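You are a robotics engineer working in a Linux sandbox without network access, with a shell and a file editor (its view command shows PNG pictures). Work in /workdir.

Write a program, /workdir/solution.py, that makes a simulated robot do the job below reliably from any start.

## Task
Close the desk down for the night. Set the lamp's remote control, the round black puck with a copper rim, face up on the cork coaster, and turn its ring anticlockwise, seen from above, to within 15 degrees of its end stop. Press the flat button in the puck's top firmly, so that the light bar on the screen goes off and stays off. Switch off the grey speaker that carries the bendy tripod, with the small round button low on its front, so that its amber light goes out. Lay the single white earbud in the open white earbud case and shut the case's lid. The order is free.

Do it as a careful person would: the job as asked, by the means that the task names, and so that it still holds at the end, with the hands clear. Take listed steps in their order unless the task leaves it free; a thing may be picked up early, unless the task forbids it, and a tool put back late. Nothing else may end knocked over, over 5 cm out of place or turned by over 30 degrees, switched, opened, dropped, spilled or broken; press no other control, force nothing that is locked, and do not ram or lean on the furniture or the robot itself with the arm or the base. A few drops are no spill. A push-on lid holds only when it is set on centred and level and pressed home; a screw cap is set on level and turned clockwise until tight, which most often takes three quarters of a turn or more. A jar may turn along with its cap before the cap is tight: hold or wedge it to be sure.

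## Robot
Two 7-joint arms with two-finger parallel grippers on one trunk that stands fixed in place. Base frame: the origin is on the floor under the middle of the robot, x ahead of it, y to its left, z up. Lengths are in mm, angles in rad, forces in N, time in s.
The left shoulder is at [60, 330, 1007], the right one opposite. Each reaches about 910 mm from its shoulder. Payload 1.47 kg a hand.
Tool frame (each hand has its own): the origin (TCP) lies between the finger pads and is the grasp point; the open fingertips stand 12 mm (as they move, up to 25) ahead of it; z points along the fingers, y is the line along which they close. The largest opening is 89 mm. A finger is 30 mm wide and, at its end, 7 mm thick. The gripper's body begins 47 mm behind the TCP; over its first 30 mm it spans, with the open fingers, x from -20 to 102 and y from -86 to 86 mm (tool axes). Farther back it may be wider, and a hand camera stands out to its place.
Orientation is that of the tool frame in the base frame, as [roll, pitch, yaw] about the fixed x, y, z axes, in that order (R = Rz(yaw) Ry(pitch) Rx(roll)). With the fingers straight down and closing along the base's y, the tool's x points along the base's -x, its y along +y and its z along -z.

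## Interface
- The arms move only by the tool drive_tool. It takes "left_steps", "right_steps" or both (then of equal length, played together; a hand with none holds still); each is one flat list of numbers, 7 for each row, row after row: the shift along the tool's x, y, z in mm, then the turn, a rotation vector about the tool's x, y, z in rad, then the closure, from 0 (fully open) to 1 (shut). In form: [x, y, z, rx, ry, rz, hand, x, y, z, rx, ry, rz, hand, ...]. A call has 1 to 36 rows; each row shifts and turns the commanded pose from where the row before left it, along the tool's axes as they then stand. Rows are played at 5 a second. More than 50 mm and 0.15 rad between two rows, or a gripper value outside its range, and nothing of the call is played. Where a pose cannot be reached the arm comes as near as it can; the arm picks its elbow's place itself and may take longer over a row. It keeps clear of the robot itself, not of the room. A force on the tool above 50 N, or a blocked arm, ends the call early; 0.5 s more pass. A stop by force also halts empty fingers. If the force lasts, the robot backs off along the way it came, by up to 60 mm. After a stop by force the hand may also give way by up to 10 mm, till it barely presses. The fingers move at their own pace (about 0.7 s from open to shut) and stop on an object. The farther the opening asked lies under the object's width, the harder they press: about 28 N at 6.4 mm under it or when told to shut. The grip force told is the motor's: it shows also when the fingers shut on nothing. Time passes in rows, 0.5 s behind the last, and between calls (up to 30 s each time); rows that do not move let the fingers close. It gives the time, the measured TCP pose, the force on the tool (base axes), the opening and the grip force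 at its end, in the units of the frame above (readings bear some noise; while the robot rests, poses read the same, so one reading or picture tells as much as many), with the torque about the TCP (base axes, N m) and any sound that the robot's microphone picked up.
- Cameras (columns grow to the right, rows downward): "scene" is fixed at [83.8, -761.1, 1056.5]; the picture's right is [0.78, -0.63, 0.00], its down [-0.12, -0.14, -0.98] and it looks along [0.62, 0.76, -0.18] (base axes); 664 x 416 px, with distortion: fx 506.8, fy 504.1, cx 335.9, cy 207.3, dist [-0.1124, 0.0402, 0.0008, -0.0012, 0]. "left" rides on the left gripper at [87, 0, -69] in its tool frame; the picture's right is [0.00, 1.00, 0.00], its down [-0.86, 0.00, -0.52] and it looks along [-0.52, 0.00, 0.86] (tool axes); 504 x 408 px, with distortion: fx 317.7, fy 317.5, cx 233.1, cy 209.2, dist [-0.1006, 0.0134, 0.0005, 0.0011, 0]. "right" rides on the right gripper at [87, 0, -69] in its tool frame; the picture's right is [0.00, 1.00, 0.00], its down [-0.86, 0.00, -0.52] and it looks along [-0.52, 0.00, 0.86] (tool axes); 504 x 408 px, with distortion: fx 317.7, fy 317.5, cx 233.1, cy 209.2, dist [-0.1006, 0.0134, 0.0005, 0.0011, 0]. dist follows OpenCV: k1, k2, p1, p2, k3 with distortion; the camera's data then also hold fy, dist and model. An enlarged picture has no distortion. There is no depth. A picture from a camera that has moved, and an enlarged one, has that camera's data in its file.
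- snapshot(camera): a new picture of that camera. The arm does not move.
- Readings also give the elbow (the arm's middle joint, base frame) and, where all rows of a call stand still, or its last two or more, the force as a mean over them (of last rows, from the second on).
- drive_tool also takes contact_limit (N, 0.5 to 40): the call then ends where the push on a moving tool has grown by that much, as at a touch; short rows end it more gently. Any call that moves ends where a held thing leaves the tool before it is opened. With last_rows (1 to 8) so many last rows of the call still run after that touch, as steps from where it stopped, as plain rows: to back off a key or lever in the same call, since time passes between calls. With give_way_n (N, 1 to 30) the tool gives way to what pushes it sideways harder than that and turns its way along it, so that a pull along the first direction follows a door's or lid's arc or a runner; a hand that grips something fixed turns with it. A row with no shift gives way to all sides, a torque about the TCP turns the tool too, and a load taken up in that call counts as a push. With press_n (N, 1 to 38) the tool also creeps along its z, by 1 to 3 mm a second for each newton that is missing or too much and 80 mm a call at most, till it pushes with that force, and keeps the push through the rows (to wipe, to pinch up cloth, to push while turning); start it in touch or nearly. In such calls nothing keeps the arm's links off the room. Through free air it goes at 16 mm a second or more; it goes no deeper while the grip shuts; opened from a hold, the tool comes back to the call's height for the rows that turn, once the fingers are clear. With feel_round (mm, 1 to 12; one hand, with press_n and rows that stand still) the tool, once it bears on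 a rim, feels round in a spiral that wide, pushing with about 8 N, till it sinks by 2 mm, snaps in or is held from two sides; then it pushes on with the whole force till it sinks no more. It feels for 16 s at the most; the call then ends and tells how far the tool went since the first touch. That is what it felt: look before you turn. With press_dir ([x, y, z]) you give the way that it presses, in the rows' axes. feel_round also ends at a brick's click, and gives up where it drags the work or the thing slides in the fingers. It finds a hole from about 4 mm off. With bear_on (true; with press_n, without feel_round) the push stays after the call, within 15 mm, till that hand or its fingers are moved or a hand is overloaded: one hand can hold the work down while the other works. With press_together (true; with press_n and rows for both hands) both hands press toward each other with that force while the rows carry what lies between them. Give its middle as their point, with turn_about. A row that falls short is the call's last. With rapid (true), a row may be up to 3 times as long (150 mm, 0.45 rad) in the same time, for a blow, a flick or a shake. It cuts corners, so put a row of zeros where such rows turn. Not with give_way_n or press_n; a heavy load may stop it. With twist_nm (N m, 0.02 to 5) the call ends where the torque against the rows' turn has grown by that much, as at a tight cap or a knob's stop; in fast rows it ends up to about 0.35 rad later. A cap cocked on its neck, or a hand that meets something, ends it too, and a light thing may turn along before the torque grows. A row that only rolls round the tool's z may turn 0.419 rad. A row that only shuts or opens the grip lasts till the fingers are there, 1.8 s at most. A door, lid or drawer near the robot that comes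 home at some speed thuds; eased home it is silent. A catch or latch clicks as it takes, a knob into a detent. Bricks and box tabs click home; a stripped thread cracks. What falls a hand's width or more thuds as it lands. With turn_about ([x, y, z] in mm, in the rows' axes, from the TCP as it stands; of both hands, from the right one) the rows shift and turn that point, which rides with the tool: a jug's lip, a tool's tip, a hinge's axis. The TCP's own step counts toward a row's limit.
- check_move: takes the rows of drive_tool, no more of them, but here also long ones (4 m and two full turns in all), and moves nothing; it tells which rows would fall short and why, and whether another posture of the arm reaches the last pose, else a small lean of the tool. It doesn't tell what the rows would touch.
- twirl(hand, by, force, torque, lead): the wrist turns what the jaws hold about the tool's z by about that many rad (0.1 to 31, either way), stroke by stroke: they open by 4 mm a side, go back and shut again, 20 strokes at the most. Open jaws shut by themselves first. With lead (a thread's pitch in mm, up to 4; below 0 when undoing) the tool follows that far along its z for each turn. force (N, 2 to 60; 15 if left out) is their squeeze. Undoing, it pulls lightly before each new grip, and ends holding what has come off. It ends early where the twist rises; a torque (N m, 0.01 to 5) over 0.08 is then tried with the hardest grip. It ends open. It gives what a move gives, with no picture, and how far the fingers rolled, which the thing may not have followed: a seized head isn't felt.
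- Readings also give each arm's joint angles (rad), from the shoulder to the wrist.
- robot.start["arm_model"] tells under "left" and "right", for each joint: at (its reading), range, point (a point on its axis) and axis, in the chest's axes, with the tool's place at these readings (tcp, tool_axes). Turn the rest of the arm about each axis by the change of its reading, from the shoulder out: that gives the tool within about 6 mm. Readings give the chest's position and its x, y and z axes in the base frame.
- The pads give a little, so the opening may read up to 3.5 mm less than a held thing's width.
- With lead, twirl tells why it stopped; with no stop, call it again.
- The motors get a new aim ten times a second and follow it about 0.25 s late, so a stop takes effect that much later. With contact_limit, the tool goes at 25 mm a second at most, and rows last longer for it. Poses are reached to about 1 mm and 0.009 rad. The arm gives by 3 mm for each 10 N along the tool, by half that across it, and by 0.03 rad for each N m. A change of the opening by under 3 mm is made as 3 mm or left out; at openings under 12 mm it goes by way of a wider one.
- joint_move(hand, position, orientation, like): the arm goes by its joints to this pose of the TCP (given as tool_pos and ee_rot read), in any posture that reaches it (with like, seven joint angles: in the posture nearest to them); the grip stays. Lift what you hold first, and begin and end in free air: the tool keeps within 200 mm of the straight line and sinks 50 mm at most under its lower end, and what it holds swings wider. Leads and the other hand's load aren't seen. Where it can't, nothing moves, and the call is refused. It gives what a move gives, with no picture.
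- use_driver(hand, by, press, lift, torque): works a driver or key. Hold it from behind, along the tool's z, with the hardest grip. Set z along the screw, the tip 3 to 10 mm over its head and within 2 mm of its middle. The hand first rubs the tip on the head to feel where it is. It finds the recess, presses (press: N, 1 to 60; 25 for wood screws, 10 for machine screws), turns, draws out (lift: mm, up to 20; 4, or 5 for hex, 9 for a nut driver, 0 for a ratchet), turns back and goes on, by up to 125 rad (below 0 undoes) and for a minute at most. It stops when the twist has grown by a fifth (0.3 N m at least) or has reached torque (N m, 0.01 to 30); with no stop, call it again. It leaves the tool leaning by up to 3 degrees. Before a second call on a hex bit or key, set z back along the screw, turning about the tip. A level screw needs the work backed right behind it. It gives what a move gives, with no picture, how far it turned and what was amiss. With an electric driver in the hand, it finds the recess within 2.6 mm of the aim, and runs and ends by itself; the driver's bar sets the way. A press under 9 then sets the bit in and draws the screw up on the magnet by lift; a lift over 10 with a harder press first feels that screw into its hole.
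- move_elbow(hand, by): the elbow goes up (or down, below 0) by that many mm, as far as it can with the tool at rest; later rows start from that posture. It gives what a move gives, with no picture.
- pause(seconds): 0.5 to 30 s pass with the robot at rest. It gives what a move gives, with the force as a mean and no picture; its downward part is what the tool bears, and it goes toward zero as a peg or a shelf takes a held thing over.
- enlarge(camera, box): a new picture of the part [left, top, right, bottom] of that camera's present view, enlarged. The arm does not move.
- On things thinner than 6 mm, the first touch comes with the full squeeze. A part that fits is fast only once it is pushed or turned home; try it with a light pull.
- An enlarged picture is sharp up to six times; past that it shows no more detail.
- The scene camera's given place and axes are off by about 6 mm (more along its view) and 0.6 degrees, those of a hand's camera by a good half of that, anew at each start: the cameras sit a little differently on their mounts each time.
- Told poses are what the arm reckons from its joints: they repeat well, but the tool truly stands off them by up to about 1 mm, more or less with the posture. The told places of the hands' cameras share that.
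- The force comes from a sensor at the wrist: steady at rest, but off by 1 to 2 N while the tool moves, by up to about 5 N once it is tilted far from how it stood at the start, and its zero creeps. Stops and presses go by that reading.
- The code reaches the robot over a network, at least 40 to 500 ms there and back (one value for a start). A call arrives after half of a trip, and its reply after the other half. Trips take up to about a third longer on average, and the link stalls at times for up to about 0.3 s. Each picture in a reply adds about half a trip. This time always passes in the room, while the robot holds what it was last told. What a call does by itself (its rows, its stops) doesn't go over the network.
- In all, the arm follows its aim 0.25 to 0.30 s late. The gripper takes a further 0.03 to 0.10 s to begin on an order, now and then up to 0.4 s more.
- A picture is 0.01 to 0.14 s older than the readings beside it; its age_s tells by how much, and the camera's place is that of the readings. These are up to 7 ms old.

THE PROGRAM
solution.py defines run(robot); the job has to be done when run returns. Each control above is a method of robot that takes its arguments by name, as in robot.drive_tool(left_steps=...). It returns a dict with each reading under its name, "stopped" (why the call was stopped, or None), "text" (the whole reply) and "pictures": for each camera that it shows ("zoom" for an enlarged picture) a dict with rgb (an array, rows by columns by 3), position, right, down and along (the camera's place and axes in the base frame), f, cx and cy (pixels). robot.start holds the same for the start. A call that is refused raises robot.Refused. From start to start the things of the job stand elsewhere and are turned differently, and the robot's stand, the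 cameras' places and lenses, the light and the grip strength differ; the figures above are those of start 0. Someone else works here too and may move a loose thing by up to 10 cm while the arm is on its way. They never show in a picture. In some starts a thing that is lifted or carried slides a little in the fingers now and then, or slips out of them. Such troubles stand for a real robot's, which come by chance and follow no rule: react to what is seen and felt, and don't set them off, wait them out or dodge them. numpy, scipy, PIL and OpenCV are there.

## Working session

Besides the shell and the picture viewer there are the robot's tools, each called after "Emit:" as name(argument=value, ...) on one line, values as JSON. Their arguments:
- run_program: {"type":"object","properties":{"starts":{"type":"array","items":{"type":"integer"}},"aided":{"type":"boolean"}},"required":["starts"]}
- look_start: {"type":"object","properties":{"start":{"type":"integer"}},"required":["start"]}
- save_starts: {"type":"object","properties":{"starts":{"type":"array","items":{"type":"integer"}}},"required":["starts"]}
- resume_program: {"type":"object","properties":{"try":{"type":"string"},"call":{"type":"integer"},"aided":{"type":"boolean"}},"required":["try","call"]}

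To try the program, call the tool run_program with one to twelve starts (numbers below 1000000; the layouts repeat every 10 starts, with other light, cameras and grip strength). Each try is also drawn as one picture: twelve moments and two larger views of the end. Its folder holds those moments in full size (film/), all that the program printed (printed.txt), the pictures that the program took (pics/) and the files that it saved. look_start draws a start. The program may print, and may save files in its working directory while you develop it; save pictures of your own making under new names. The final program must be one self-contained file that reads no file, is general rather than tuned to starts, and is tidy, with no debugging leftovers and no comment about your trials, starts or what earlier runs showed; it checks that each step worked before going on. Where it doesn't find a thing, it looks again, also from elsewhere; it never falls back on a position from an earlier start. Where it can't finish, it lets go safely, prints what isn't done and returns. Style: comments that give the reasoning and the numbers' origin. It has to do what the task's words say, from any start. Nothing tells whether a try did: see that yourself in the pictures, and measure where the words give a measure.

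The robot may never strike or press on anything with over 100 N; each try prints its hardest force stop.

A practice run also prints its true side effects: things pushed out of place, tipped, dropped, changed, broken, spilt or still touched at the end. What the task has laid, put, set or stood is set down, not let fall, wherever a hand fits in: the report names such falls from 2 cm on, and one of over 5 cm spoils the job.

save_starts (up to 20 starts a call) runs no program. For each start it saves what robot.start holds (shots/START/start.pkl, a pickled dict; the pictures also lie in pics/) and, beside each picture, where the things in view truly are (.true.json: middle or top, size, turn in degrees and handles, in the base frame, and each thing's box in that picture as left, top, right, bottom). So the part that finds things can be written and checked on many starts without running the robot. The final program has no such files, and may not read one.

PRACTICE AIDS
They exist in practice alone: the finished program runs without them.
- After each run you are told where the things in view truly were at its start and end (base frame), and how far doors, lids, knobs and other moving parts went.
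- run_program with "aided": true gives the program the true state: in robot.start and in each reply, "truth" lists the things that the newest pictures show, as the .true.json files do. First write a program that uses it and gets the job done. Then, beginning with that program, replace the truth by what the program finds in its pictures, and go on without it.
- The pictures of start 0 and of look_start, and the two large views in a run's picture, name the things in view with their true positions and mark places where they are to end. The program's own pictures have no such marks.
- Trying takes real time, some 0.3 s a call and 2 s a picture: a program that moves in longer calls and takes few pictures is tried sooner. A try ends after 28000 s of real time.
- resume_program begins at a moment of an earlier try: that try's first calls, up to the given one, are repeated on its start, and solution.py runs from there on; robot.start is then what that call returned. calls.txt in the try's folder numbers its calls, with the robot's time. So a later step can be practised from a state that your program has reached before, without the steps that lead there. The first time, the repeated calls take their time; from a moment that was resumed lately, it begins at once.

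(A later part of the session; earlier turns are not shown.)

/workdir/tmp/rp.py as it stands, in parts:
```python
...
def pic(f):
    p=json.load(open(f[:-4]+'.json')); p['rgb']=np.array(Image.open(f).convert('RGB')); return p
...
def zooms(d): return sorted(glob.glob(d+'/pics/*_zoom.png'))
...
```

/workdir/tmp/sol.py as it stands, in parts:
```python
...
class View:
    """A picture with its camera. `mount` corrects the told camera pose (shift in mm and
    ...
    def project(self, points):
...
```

Emit:
run_program(starts=[53,56,59,52])

```text
start 53: the program ran to its end; ended at 270 s after 200 calls; force stops 0; side effects: none; picture: runs/019_start53/film.png
truly, at the start (base frame, mm): lamp controller middle [597.0, -123.0, 771.0], turned 167.0 degrees; coaster middle [620.0, 20.0, 766.0], turned -90.0 degrees; brightness ring middle [597.0, -123.0, 787.0], turned to 150.0 degrees (shut 0.0, open 180.0); lamp button middle [597.0, -123.0, 794.0], slid to -0.0 (shut 0.0, open 2.0); bench speaker power button middle [821.0, -368.0, 920.0], slid to -0.0 (shut 0.0, open 2.0); earbud middle [658.0, -205.0, 768.0], turned 112.0 degrees; earbud case middle [569.0, -330.0, 767.0], turned 99.0 degrees; earbud case lid middle [537.0, -335.0, 795.0], turned to 100.0 degrees (shut 0.0, open 105.0); paper towel middle [590.0, 177.0, 768.0], its own corners [[520.0, 132.0, 760.0], [540.0, 118.0, 784.0], [638.0, 108.0, 768.0], [619.0, 105.0, 763.0]], 53% lying open; menu key middle [733.0, 72.0, 774.0], slid to -0.0 (shut 0.0, open 1.0); second ctrl key middle [738.0, 44.0, 774.0], slid to -0.0 (shut 0.0, open 1.0); second alt key middle [728.0, 97.0, 774.0], slid to -0.0 (shut 0.0, open 1.0); left key middle [743.0, 17.0, 774.0], slid to -0.0 (shut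 0.0, open 1.0); down key middle [747.0, -2.0, 774.0], slid to -0.0 (shut 0.0, open 1.0)
truly, at the end (base frame, mm): lamp controller middle [623.0, 21.0, 777.0], turned 171.0 degrees; coaster middle [621.0, 21.0, 766.0], turned -89.0 degrees; brightness ring middle [623.0, 21.0, 793.0], turned to 0.0 degrees (shut 0.0, open 180.0); lamp button middle [623.0, 21.0, 800.0], slid to -0.0 (shut 0.0, open 2.0); bench speaker power button middle [820.0, -367.0, 919.0], slid to -0.0 (shut 0.0, open 2.0); earbud middle [620.0, -330.0, 774.0], turned -145.0 degrees; earbud case middle [614.0, -340.0, 767.0], turned 100.0 degrees; earbud case lid middle [582.0, -345.0, 795.0], turned to 100.2 degrees (shut 0.0, open 105.0); paper towel middle [590.0, 177.0, 768.0], its own corners [[520.0, 132.0, 760.0], [540.0, 118.0, 784.0], [638.0, 108.0, 768.0], [619.0, 105.0, 763.0]], 53% lying open; ctrl key middle [691.0, 283.0, 774.0], slid to -0.0 (shut 0.0, open 1.0); fn key middle [696.0, 258.0, 774.0], slid to -0.0 (shut 0.0, open 1.0); shift key middle [712.0, 280.0, 775.0], slid to -0.0 (shut 0.0, open 1.0); alt key middle [700.0, 235.0, 774.0], slid to -0.0 (shut 0.0, open 1.0); z key middle [718.0, 250.0, 775.0], slid to -0.0 (shut 0.0, open 1.0); caps key middle [731.0, 288.0, 776.0], slid to -0.0 (shut 0.0, open 1.0); x key middle [721.0, 232.0, 775.0], slid to -0.0 (shut 0.0, open 1.0)
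truly, parts that move: brightness ring turns from 0 (shut) to 180 (open) degrees: 150 at the start, -0 to 150.4 on the way, 0 at the end; lamp button slides from 0 (shut) to 2 (open) mm: -0 at the start, -0 to 2 on the way, -0 at the end; bench speaker power button slides from 0 (shut) to 2 (open) mm: -0 at the start, -0 to 1.4 on the way, -0 at the end; earbud case lid turns from 0 (shut) to 105 (open) degrees: 100 at the start, 100 to 100.2 on the way, 100.2 at the end; menu key slides from 0 (shut) to 1 (open) mm: -0 at the start, -0 to -0 on the way, -0 at the end; second ctrl key slides from 0 (shut) to 1 (open) mm: -0 at the start, -0 to -0 on the way, -0 at the end; second alt key slides from 0 (shut) to 1 (open) mm: -0 at the start, -0 to -0 on the way, -0 at the end; left key slides from 0 (shut) to 1 (open) mm: -0 at the start, -0 to -0 on the way, -0 at the end
Not done: the earbud in its shut case (the earbud cannot be got at).

start 56: the program ran to its end; ended at 194 s after 164 calls; force stops 0; side effects: none; picture: runs/019_start56/film.png
truly, at the start (base frame, mm): lamp controller middle [643.0, -187.0, 771.0], turned 13.0 degrees; coaster middle [670.0, -30.0, 766.0], turned -90.0 degrees; brightness ring middle [643.0, -187.0, 787.0], turned to 150.0 degrees (shut 0.0, open 180.0); lamp button middle [643.0, -187.0, 794.0], slid to -0.0 (shut 0.0, open 2.0); bench speaker power button middle [871.0, -418.0, 920.0], slid to -0.0 (shut 0.0, open 2.0); earbud middle [726.0, -228.0, 768.0], turned 162.0 degrees; earbud case middle [694.0, -369.0, 767.0], turned 114.0 degrees; earbud case lid middle [664.0, -383.0, 795.0], turned to 100.0 degrees (shut 0.0, open 105.0)
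truly, at the end (base frame, mm): lamp controller middle [671.0, -29.0, 777.0], turned 17.0 degrees; coaster middle [670.0, -30.0, 766.0], turned -89.0 degrees; brightness ring middle [671.0, -29.0, 793.0], turned to 0.0 degrees (shut 0.0, open 180.0); lamp button middle [671.0, -29.0, 800.0], slid to -0.0 (shut 0.0, open 2.0); bench speaker power button middle [870.0, -417.0, 920.0], slid to -0.0 (shut 0.0, open 2.0); earbud middle [704.0, -368.0, 776.0], turned 91.0 degrees; earbud case middle [694.0, -369.0, 767.0], turned 114.0 degrees; earbud case lid middle [664.0, -383.0, 795.0], turned to 100.1 degrees (shut 0.0, open 105.0); floss pick middle [689.0, 460.0, 764.0], turned 146.0 degrees; paper towel middle [640.0, 127.0, 768.0], its own corners [[570.0, 82.0, 760.0], [590.0, 68.0, 784.0], [688.0, 58.0, 768.0], [669.0, 55.0, 763.0]], 53% lying open; ctrl key middle [741.0, 233.0, 774.0], slid to -0.0 (shut 0.0, open 1.0); fn key middle [746.0, 208.0, 774.0], slid to -0.0 (shut 0.0, open 1.0); floss pick middle [706.0, 492.0, 764.0], turned 148.0 degrees; shift key middle [762.0, 230.0, 775.0], slid to -0.0 (shut 0.0, open 1.0); alt key middle [750.0, 185.0, 774.0], slid to -0.0 (shut 0.0, open 1.0); caps key middle [781.0, 238.0, 776.0], slid to -0.0 (shut 0.0, open 1.0)
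truly, parts that move: brightness ring turns from 0 (shut) to 180 (open) degrees: 150 at the start, -0 to 150 on the way, 0 at the end; lamp button slides from 0 (shut) to 2 (open) mm: -0 at the start, -0 to 2 on the way, -0 at the end; bench speaker power button slides from 0 (shut) to 2 (open) mm: -0 at the start, -0 to 1.3 on the way, -0 at the end; earbud case lid turns from 0 (shut) to 105 (open) degrees: 100 at the start, 100 to 100.1 on the way, 100.1 at the end; ctrl key slides from 0 (shut) to 1 (open) mm: -0 at the start, -0 to -0 on the way, -0 at the end; fn key slides from 0 (shut) to 1 (open) mm: -0 at the start, -0 to -0 on the way, -0 at the end; shift key slides from 0 (shut) to 1 (open) mm: -0 at the start, -0 to -0 on the way, -0 at the end; alt key slides from 0 (shut) to 1 (open) mm: -0 at the start, -0 to -0 on the way, -0 at the end
Not done: the earbud in its shut case (the earbud cannot be got at).

start 59: the program ran to its end; ended at 306 s after 222 calls; force stops 0; side effects: none; picture: runs/019_start59/film.png
truly, at the start (base frame, mm): lamp controller middle [549.0, -165.0, 771.0], turned 26.0 degrees; coaster middle [570.0, 20.0, 766.0], turned -90.0 degrees; brightness ring middle [549.0, -165.0, 787.0], turned to 150.0 degrees (shut 0.0, open 180.0); lamp button middle [549.0, -165.0, 794.0], slid to -0.0 (shut 0.0, open 2.0); bench speaker power button middle [770.0, -368.0, 920.0], slid to -0.0 (shut 0.0, open 2.0); earbud middle [535.0, -57.0, 768.0], turned -116.0 degrees; earbud case middle [601.0, -301.0, 767.0], turned -166.0 degrees; earbud case lid middle [609.0, -333.0, 795.0], turned to 100.0 degrees (shut 0.0, open 105.0); paper towel middle [540.0, 177.0, 768.0], its own corners [[470.0, 132.0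, 760.0], [490.0, 118.0, 784.0], [588.0, 108.0, 768.0], [569.0, 105.0, 763.0]], 53% lying open; second alt key middle [678.0, 97.0, 774.0], slid to -0.0 (shut 0.0, open 1.0); menu key middle [683.0, 72.0, 774.0], slid to -0.0 (shut 0.0, open 1.0); space key middle [664.0, 166.0, 774.0], slid to -0.0 (shut 0.0, open 1.0); second ctrl key middle [688.0, 44.0, 774.0], slid to -0.0 (shut 0.0, open 1.0); desk mat middle [659.0, 162.0, 761.0], turned -90.0 degrees; left key middle [693.0, 17.0, 774.0], slid to -0.0 (shut 0.0, open 1.0); comma key middle [693.0, 122.0, 775.0], slid to -0.0 (shut 0.0, open 1.0)
truly, at the end (base frame, mm): lamp controller middle [573.0, 20.0, 777.0], turned 31.0 degrees; coaster middle [571.0, 20.0, 766.0], turned -90.0 degrees; brightness ring middle [573.0, 20.0, 793.0], turned to 0.0 degrees (shut 0.0, open 180.0); lamp button middle [573.0, 20.0, 800.0], slid to -0.0 (shut 0.0, open 2.0); bench speaker power button middle [770.0, -367.0, 920.0], slid to -0.0 (shut 0.0, open 2.0); earbud case lid middle [601.0, -301.0, 780.0], turned to -0.0 degrees (shut 0.0, open 105.0); ctrl key middle [641.0, 283.0, 774.0], slid to -0.0 (shut 0.0, open 1.0); fn key middle [646.0, 258.0, 774.0], slid to -0.0 (shut 0.0, open 1.0); shift key middle [662.0, 280.0, 775.0], slid to -0.0 (shut 0.0, open 1.0); paper towel middle [540.0, 177.0, 768.0], its own corners [[470.0, 132.0, 760.0], [490.0, 118.0, 784.0], [588.0, 108.0, 768.0], [569.0, 105.0, 763.0]], 53% lying open; alt key middle [650.0, 235.0, 774.0], slid to -0.0 (shut 0.0, open 1.0); caps key middle [681.0, 288.0, 776.0], slid to -0.0 (shut 0.0, open 1.0); z key middle [668.0, 250.0, 775.0], slid to -0.0 (shut 0.0, open 1.0); a key middle [686.0, 263.0, 776.0], slid to -0.0 (shut 0.0, open 1.0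); x key middle [671.0, 232.0, 775.0], slid to -0.0 (shut 0.0, open 1.0); tab key middle [700.0, 295.0, 777.0], slid to -0.0 (shut 0.0, open 1.0)
truly, parts that move: brightness ring turns from 0 (shut) to 180 (open) degrees: 150 at the start, -0 to 150.8 on the way, 0 at the end; lamp button slides from 0 (shut) to 2 (open) mm: -0 at the start, -0 to 2 on the way, -0 at the end; bench speaker power button slides from 0 (shut) to 2 (open) mm: -0 at the start, -0 to 0.8 on the way, -0 at the end; earbud case lid turns from 0 (shut) to 105 (open) degrees: 100 at the start, -0 to 100.1 on the way, -0 at the end; second alt key slides from 0 (shut) to 1 (open) mm: -0 at the start, -0 to -0 on the way, -0 at the end; menu key slides from 0 (shut) to 1 (open) mm: -0 at the start, -0 to -0 on the way, -0 at the end; space key slides from 0 (shut) to 1 (open) mm: -0 at the start, -0 to -0 on the way, -0 at the end; second ctrl key slides from 0 (shut) to 1 (open) mm: -0 at the start, -0 to -0 on the way, -0 at the end
The desk is closed down.

start 52: the program ran to its end; ended at 497 s after 375 calls; force stops 0; side effects: earbud case was pushed out of place; picture: runs/019_start52/film.png
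truly, at the start (base frame, mm): lamp controller middle [661.0, -82.0, 771.0], turned -180.0 degrees; coaster middle [670.0, 20.0, 766.0], turned -90.0 degrees; brightness ring middle [661.0, -82.0, 787.0], turned to 150.0 degrees (shut 0.0, open 180.0); lamp button middle [661.0, -82.0, 794.0], slid to -0.0 (shut 0.0, open 2.0); bench speaker power button middle [871.0, -368.0, 920.0], slid to -0.0 (shut 0.0, open 2.0); earbud middle [637.0, -193.0, 768.0], turned -6.0 degrees; earbud case middle [712.0, -351.0, 767.0], turned 152.0 degrees; earbud case lid middle [697.0, -380.0, 795.0], turned to 100.0 degrees (shut 0.0, open 105.0); paper towel middle [640.0, 177.0, 768.0], its own corners [[570.0, 132.0, 760.0], [590.0, 118.0, 784.0], [688.0, 108.0, 768.0], [669.0, 105.0, 763.0]], 53% lying open; second alt key middle [778.0, 97.0, 774.0], slid to -0.0 (shut 0.0, open 1.0); menu key middle [783.0, 72.0, 774.0], slid to -0.0 (shut 0.0, open 1.0); second ctrl key middle [788.0, 44.0, 774.0], slid to -0.0 (shut 0.0, open 1.0); left key middle [793.0, 17.0, 774.0], slid to -0.0 (shut 0.0, open 1.0); space key middle [764.0, 166.0, 774.0], slid to -0.0 (shut 0.0, open 1.0); down key middle [797.0, -2.0, 774.0], slid to -0.0 (shut 0.0, open 1.0); desk mat middle [759.0, 162.0, 761.0], turned -90.0 degrees
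truly, at the end (base frame, mm): lamp controller middle [671.0, 22.0, 777.0], turned -176.0 degrees; coaster middle [670.0, 21.0, 766.0], turned -89.0 degrees; brightness ring middle [671.0, 22.0, 793.0], turned to 0.0 degrees (shut 0.0, open 180.0); lamp button middle [671.0, 22.0, 800.0], slid to -0.0 (shut 0.0, open 2.0); bench speaker power button middle [870.0, -367.0, 920.0], slid to -0.0 (shut 0.0, open 2.0); earbud middle [719.0, -348.0, 765.0], turned -58.0 degrees; earbud case middle [662.0, -296.0, 769.0], turned 152.0 degrees; earbud case lid middle [647.0, -327.0, 795.0], turned to 100.7 degrees (shut 0.0, open 105.0); paper towel middle [640.0, 177.0, 768.0], its own corners [[570.0, 132.0, 760.0], [590.0, 118.0, 784.0], [688.0, 108.0, 768.0], [669.0, 105.0, 763.0]], 53% lying open; ctrl key middle [741.0, 283.0, 774.0], slid to -0.0 (shut 0.0, open 1.0); fn key middle [746.0, 258.0, 774.0], slid to -0.0 (shut 0.0, open 1.0); shift key middle [762.0, 280.0, 775.0], slid to -0.0 (shut 0.0, open 1.0); alt key middle [750.0, 235.0, 774.0], slid to -0.0 (shut 0.0, open 1.0); z key middle [768.0, 250.0, 775.0], slid to -0.0 (shut 0.0, open 1.0); caps key middle [781.0, 288.0, 776.0], slid to -0.0 (shut 0.0, open 1.0); x key middle [771.0, 232.0, 775.0], slid to -0.0 (shut 0.0, open 1.0)
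truly, parts that move: brightness ring turns from 0 (shut) to 180 (open) degrees: 150 at the start, -0 to 150.1 on the way, 0 at the end; lamp button slides from 0 (shut) to 2 (open) mm: -0 at the start, -0 to 2 on the way, -0 at the end; bench speaker power button slides from 0 (shut) to 2 (open) mm: -0 at the start, -0 to 0.4 on the way, -0 at the end; earbud case lid turns from 0 (shut) to 105 (open) degrees: 100 at the start, 100 to 100.7 on the way, 100.7 at the end; second alt key slides from 0 (shut) to 1 (open) mm: -0 at the start, -0 to -0 on the way, -0 at the end; menu key slides from 0 (shut) to 1 (open) mm: -0 at the start, -0 to -0 on the way, -0 at the end; second ctrl key slides from 0 (shut) to 1 (open) mm: -0 at the start, -0 to -0 on the way, -0 at the end; left key slides from 0 (shut) to 1 (open) mm: -0 at the start, -0 to -0 on the way, -0 at the end
Not done: the earbud in its shut case (the earbud case was not found).
```

```bash
cd /workdir && cp tmp/good_v2.py solution.py; for s in 53 56 59 52; do echo == $s; f=$(find runs/019_start$s -name debug.txt); awk '/^speaker/{exit} {print}' $f | cut -c1-220 | head -42; done
```

```text
== 53
survey 763.41 [earbud case [ 569.3 -329.2  764.4] 10 s=0.94] [earbud [ 658.4 -204.4  764.4] 26 s=0.98] [coaster [620.7  20.9 764.4] 0 s=0.91] [puck [ 597.4 -122.6  764.4] 0 s=0.84]
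SCENARIO {'at earbud': [('earbud case', (45, -10))], 'slip earbud': 30}
inspect [earbud case [ 569.2 -329.3  760.4] 10 s=0.92]
in tray
inspect [earbud [ 657.9 -204.2  763.4] 22 s=0.99]
route 25 [[656.0, -205.0], [638.0, -230.0], [612.0, -267.0], [586.0, -305.0], [568.0, -329.0]] [ 568.44 -329.47  810.07] 202.26 189.7
>>> moving earbud case [ 45. -10.   0.]
set down [ 617.9 -338.9  786.3] 54.8 stopped in row 8 (right hand): the force on the tool changed by as much as was asked; the commanded pose now lies on the row's line, as far along as the tool got
still there [earbud [ 656.9 -204.3  763.4] 23 s=0.99] 1.02
take earbud 14.0 [ 657.  -205.3  789.8]
carried 14.0 None [ 655.5 -204.4  810.7]
stands still 1.0 -0.03818468
HITCH the earbud case has moved
set down [ 656.7 -205.2  789.7] 14.0 stopped in row 9 (right hand): the force on the tool changed by as much as was asked; the commanded pose now lies on the row's line, as far along as the tool got
inspect [earbud case [ 614.4 -339.3  760.4] 10 s=0.95]
in tray
inspect [earbud [ 657.9 -205.1  763.4] 23 s=0.99]
route 23 [[656.0, -206.0], [649.0, -228.0], [637.0, -265.0], [625.0, -302.0], [614.0, -339.0]] [ 613.6  -339.45  810.07] 202.71 189.71
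still there [earbud [ 657.1 -205.   763.4] 23 s=0.99] 0.81
take earbud 14.0 [ 655.6 -205.7  789.8]
carried 14.0 None [ 655.9 -206.2  810.5]
stands still 0.84 0.95096844
carried 14.0 None [ 632.6 -280.2  810.2]
stands still 0.5 0.9382261
>>> slip [ 620.2 -316.8  810.6]
carried 0.0 left the tool [ 620.  -316.5  810.2]
HITCH the earbud slipped or met something on the way
inspect [earbud case [ 614.2 -339.3  760.4] 10 s=0.95]
in tray [earbud [ 620.8 -326.2  763.4] 36 s=0.62] 11.26 -1.35
HITCH the earbud cannot be got at
inspect [earbud case [ 614.2 -339.3  760.4] 10 s=0.95]
in tray [earbud [ 620.6 -326.   763.4] 34 s=0.63] 11.5 -1.22
HITCH the earbud cannot be got at
inspect [earbud case [ 614.2 -339.3  760.4] 10 s=0.95]
in tray [earbud [ 620.3 -325.8  763.4] 30 s=0.62] 11.02 -1.05
HITCH the earbud cannot be got at
inspect [earbud case [ 614.2 -339.3  760.4] 10 s=0.95]
in tray [earbud [ 620.3 -325.8  763.4] 31 s=0.61] 11.02 -1.05
HITCH the earbud cannot be got at
inspect [earbud case [ 614.2 -339.3  760.4] 10 s=0.95]
in tray [earbud [ 620.8 -326.2  763.4] 37 s=0.62] 11.32 -1.29
HITCH the earbud cannot be got at
== 56
survey 762.58 [earbud case [ 692.  -368.1  764.4] 25 s=0.97] [earbud [ 724.9 -228.   764.4] 74 s=0.96] [coaster [669.8 -29.9 764.4] 0 s=0.94] [puck [ 642.  -186.5  764.4] 0 s=0.83]
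SCENARIO {'slide': -12}
inspect [earbud case [ 693.1 -369.6  759.6] 25 s=0.95]
in tray
inspect [earbud [ 725.3 -228.9  762.6] 72 s=0.96]
route 23 [[725.0, -231.0], [721.0, -254.0], [715.0, -292.0], [709.0, -331.0], [703.0, -369.0]] [ 702.77 -368.78  809.24] 251.56 184.69
still there [earbud [ 725.2 -229.4  762.6] 71 s=0.98] 0.52
take earbud 13.9 [ 723.8 -230.8  788.8]
carried 13.9 None [ 724.7 -231.9  809.9]
stands still 1.0 0.97738343
carried 13.9 None [ 712.6 -306.9  809.4]
stands still 0.95 0.9775986
carried 13.9 None [ 702.3 -369.1  808.6]
set down [ 702.8 -369.3  798.9] 13.9 stopped in row 9 (right hand): the force on the tool changed by as much as was asked; the commanded pose now lies on the row's line, as far along as the tool got
inspect [earbud case [ 693.1 -369.3  759.6] 25 s=0.94]
in tray [earbud [ 705.  -368.2  762.6] 1 s=0.76] 9.05 -3.34 [earbud [ 708.  -389.1  762.6] -138 s=0.48] -2.12 -2.76
HITCH the earbud cannot be got at
inspect [earbud case [ 693.1 -369.3  759.6] 25 s=0.94]
in tray [earbud [ 705.  -368.2  762.6] 2 s=0.76] 9.05 -3.36 [earbud [ 707.7 -389.3  762.6] -138 s=0.48] -2.14 -2.92
HITCH the earbud cannot be got at
inspect [earbud case [ 693.1 -369.3  759.6] 25 s=0.94]
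in tray [earbud [ 705.2 -368.1  762.6] 1 s=0.74] 8.85 -3.54 [earbud [ 707.6 -389.4  762.6] -138 s=0.48] -2.14 -2.85
HITCH the earbud cannot be got at
inspect [earbud case [ 693.1 -369.3  759.6] 25 s=0.94]
in tray [earbud [ 705.2 -368.1  762.6] 1 s=0.74] 8.84 -3.53 [earbud [ 707.7 -389.3  762.6] -138 s=0.48] -2.16 -2.88
HITCH the earbud cannot be got at
inspect [earbud case [ 693.1 -369.2  759.6] 25 s=0.94]
in tray [earbud [ 705.  -368.2  762.6] 2 s=0.76] 9.07 -3.34 [earbud [ 707.8 -389.3  762.6] -138 s=0.48] -2.17 -2.95
HITCH the earbud cannot be got at
inspect [earbud case [ 693.1 -369.3  759.6] 25 s=0.94]
in tray [earbud [ 705.  -368.2  762.6] 1 s=0.76] 9.04 -3.37 [earbud [ 707.7 -389.3  762.6] -138 s=0.47] -2.13 -2.87
HITCH the earbud cannot be got at
inspect [earbud case [ 693.1 -369.2  759.6] 25 s=0.94]
in tray [earbud [ 705.  -368.2  762.6] 2 s=0.76] 9.05 -3.36
HITCH the earbud cannot be got at
inspect [earbud case [ 693.1 -369.2  759.6] 25 s=0.94]
in tray [earbud [ 705.  -368.1  762.6] 1 s=0.76] 9.02 -3.38 [earbud [ 707.8 -389.3  762.6] -138 s=0.48] -2.18 -2.93
HITCH the earbud cannot be got at
== 59
survey 761.83 [earbud case [ 599.9 -300.7  762.9] 105 s=0.98] [earbud [535.2 -57.3 762.9] 155 s=0.98] [coaster [569.8  20.1 762.9] 0 s=0.94] [puck [ 548.9 -164.9  762.9] 0 s=0.89]
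SCENARIO {'park': (-90, 2)}
inspect [earbud case [ 600.9 -301.5  758.8] 104 s=0.98]
in tray
inspect [earbud [535.1 -57.8 761.8] 155 s=0.99]
still there [earbud [534.7 -57.4 761.8] 155 s=0.99] 0.51
take earbud 14.0 [537.5 -58.7 788.4]
carried 14.0 None [ 657.3 -286.9  808.7]
set down [ 658.1 -287.2  785.4] 14.0 stopped in row 19 (right hand): the force on the tool changed by as much as was asked; the commanded pose now lies on the row's line, as far along as the tool got
>>> parked
inspect [earbud case [ 600.8 -301.2  758.8] 104 s=0.99]
in tray
inspect [earbud [ 637.8 -290.1  761.8] 103 s=0.98]
sweep [ 653.21 -313.02  788.71] [ 642.86 -274.38  788.71]
still there [earbud [ 638.7 -289.9  761.8] 102 s=0.92] 0.98
inspect [earbud case [ 600.8 -301.2  758.8] 104 s=0.98]
in tray
inspect [earbud [ 627.8 -258.6  761.8] 106 s=0.92]
route 27 [[631.0, -257.0], [626.0, -265.0], [618.0, -278.0], [609.0, -290.0], [601.0, -302.0]] [ 601.09 -302.19  808.49] 255.95 104.3
still there [earbud [ 628.1 -257.3  761.8] 104 s=0.98] 1.36
take earbud 14.3 [ 631.9 -256.6  790.3]
carried 14.0 None [ 631.2 -257.1  807.6]
stands still 0.68 0.30509213
HITCH the earbud case has moved
set down [ 631.9 -256.8  790.6] 14.0 stopped in row 9 (right hand): the force on the tool changed by as much as was asked; the commanded pose now lies on the row's line, as far along as the tool got
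inspect [earbud case [ 600.2 -302.4  758.8] 104 s=0.98]
in tray
inspect [earbud [ 630.2 -261.4  761.8] 76 s=0.98]
route 27 [[631.0, -260.0], [625.0, -268.0], [617.0, -279.0], [609.0, -291.0], [600.0, -303.0]] [ 600.24 -302.56  808.49] 255.86 103.9
still there [earbud [ 630.6 -260.1  761.8] 76 s=0.99] 1.37
take earbud 14.0 [ 630.8 -259.2  788.9]
carried 14.0 None [ 630.  -259.9  808.5]
stands still 0.69 0.25476125
carried 14.0 None [ 601.3 -303.1  808.4]
set down [ 601.3 -302.7  794.7] 14.0 stopped in row 12 (right hand): the force on the tool changed by as much as was asked; the commanded pose now lies on the row's line, as far along as the tool got
inspect [earbud case [ 600.5 -302.4  758.8] 104 s=0.98]
in tray [earbud [ 600.4 -300.8  761.8] -76 s=0.89] 6.54 9.4
still there [earbud case [ 599.1 -301.6  758.8] 103 s=0.73] 1.61
lid True True 24.19
inspect [shut case [ 600.6 -301.6  758.8] -76 s=0.97]
== 52
survey 763.17 [earbud case [ 710.5 -350.2  763.9] 63 s=0.98] [earbud [ 637.1 -192.8  763.9] -98 s=0.98] [coaster [670.8  20.7 763.9] 0 s=0.95] [puck [660.8 -81.6 763.9] 0 s=0.91]
SCENARIO {'at earbud': [('earbud case', (-50, 55))], 'slide': 9}
inspect [earbud case [ 711.7 -350.8  760.2] 62 s=0.98]
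in tray
inspect [earbud [ 637.  -192.8  763.2] -97 s=0.98]
route 27 [[637.0, -190.0], [653.0, -219.0], [675.0, -261.0], [698.0, -303.0], [721.0, -345.0]] [ 721.28 -344.77  809.83] -96.55 212.37
>>> moving earbud case [-50.  55.   0.]
set down [ 664.2 -292.1  790. ] 55.2 stopped in row 5 (right hand): the force on the tool changed by as much as was asked; the commanded pose now lies on the row's line, as far along as the tool got
still there [earbud [ 637.1 -193.4  763.2] -96 s=0.99] 0.69
take earbud 14.0 [ 637.6 -190.2  789.6]
carried 14.0 None [ 636.3 -190.5  810.2]
stands still 0.06 -0.011921574
carried 14.0 None [ 691.7 -288.4  810.2]
stands still 0.01 0.9916217
carried 14.0 None [ 721.  -345.2  809.6]
set down [ 721.4 -345.6  786.5] 14.0 stopped in row 18 (right hand): the force on the tool changed by as much as was asked; the commanded pose now lies on the row's line, as far along as the tool got
inspect [earbud case [ 662.2 -295.9  760.2] 64 s=0.62]
inspect [earbud case [ 661.9 -296.4  760.2] 63 s=0.62]
inspect [earbud case [ 661.8 -296.2  760.2] 62 s=0.62]
inspect [earbud case [ 906.9 -362.7  760.2] -40 s=0.48]
HITCH the earbud case was not found
inspect [earbud case [ 662.  -296.   760.2] 63 s=0.62]
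inspect [earbud case [ 661.7 -296.4  760.2] 63 s=0.62]
inspect [earbud case [ 661.7 -296.5  760.2] 62 s=0.62]
inspect [earbud case [ 662.  -296.   760.2] 63 s=0.62]
inspect [earbud case [ 906.9 -363.3  760.2] -39 s=0.48]
HITCH the earbud case was not found
inspect [earbud case [ 662.  -296.4  760.2] 63 s=0.62]
inspect [earbud case [ 662.  -296.1  760.2] 62 s=0.62]
inspect [earbud case [ 662.4 -295.9  760.2] 64 s=0.62]
inspect [earbud case [ 906.8 -363.1  760.2] -40 s=0.48]
HITCH the earbud case was not found
inspect [earbud case [ 662.1 -296.   760.2] 63 s=0.62]
inspect [earbud case [ 662.1 -296.   760.2] 63 s=0.62]
inspect [earbud case [ 661.9 -296.2  760.2] 63 s=0.62]
HITCH the earbud case was not found
inspect [earbud case [ 661.8 -296.   760.2] 63 s=0.62]
inspect [earbud case [ 661.8 -296.1  760.2] 63 s=0.62]
inspect [earbud case [ 661.9 -296.1  760.2] 62 s=0.62]
inspect [earbud case [ 906.9 -363.1  760.2] -41 s=0.48]
HITCH the earbud case was not found
inspect [earbud case [ 662.1 -296.1  760.2] 63 s=0.62]
```

```bash
cd /workdir/tmp && ls ../runs/019_start59/pics/*scene.png ../runs/019_start52/pics/*scene.png; cat > t21.py <<'E'
from rp import *
import cv2
ims=[]
for d,c,idx in (('../runs/019_start59',[600.8,-301.2,775],None),('../runs/019_start52',[711.7,-350.8,775],None)):
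    for f in sorted(glob.glob(d+'/pics/*scene.png'))[1:][-4:]:
        v=View(pic(f)); x,y=np.int32(v.project(np.array(c)))
        ims.append(Image.fromarray(v.rgb).crop((x-70,y-70,x+70,y+40)).resize((350,275),Image.LANCZOS))
zs=zooms('../runs/019_start52')
m=Image.new('RGB',(1400,550+340))
for i,im in enumerate(ims): m.paste(im,(i%4*350,i//4*275))
m.paste(Image.open(zs[2]).convert('RGB').resize((420,340)),(0,550))
m.paste(Image.open(zooms('../runs/019_start53')[5]).convert('RGB').resize((420,340)),(430,550))
m.paste(Image.open(zooms('../runs/019_start56')[3]).convert('RGB').resize((420,340)),(860,550))
m.save('m.png')
E
python3 t21.py
```

```text
../runs/019_start52/pics/000_scene.png
../runs/019_start52/pics/029_scene.png
../runs/019_start52/pics/059_scene.png
../runs/019_start52/pics/061_scene.png
../runs/019_start59/pics/000_scene.png
../runs/019_start59/pics/063_scene.png
../runs/019_start59/pics/083_scene.png
../runs/019_start59/pics/098_scene.png
../runs/019_start59/pics/112_scene.png
../runs/019_start59/pics/127_scene.png
```

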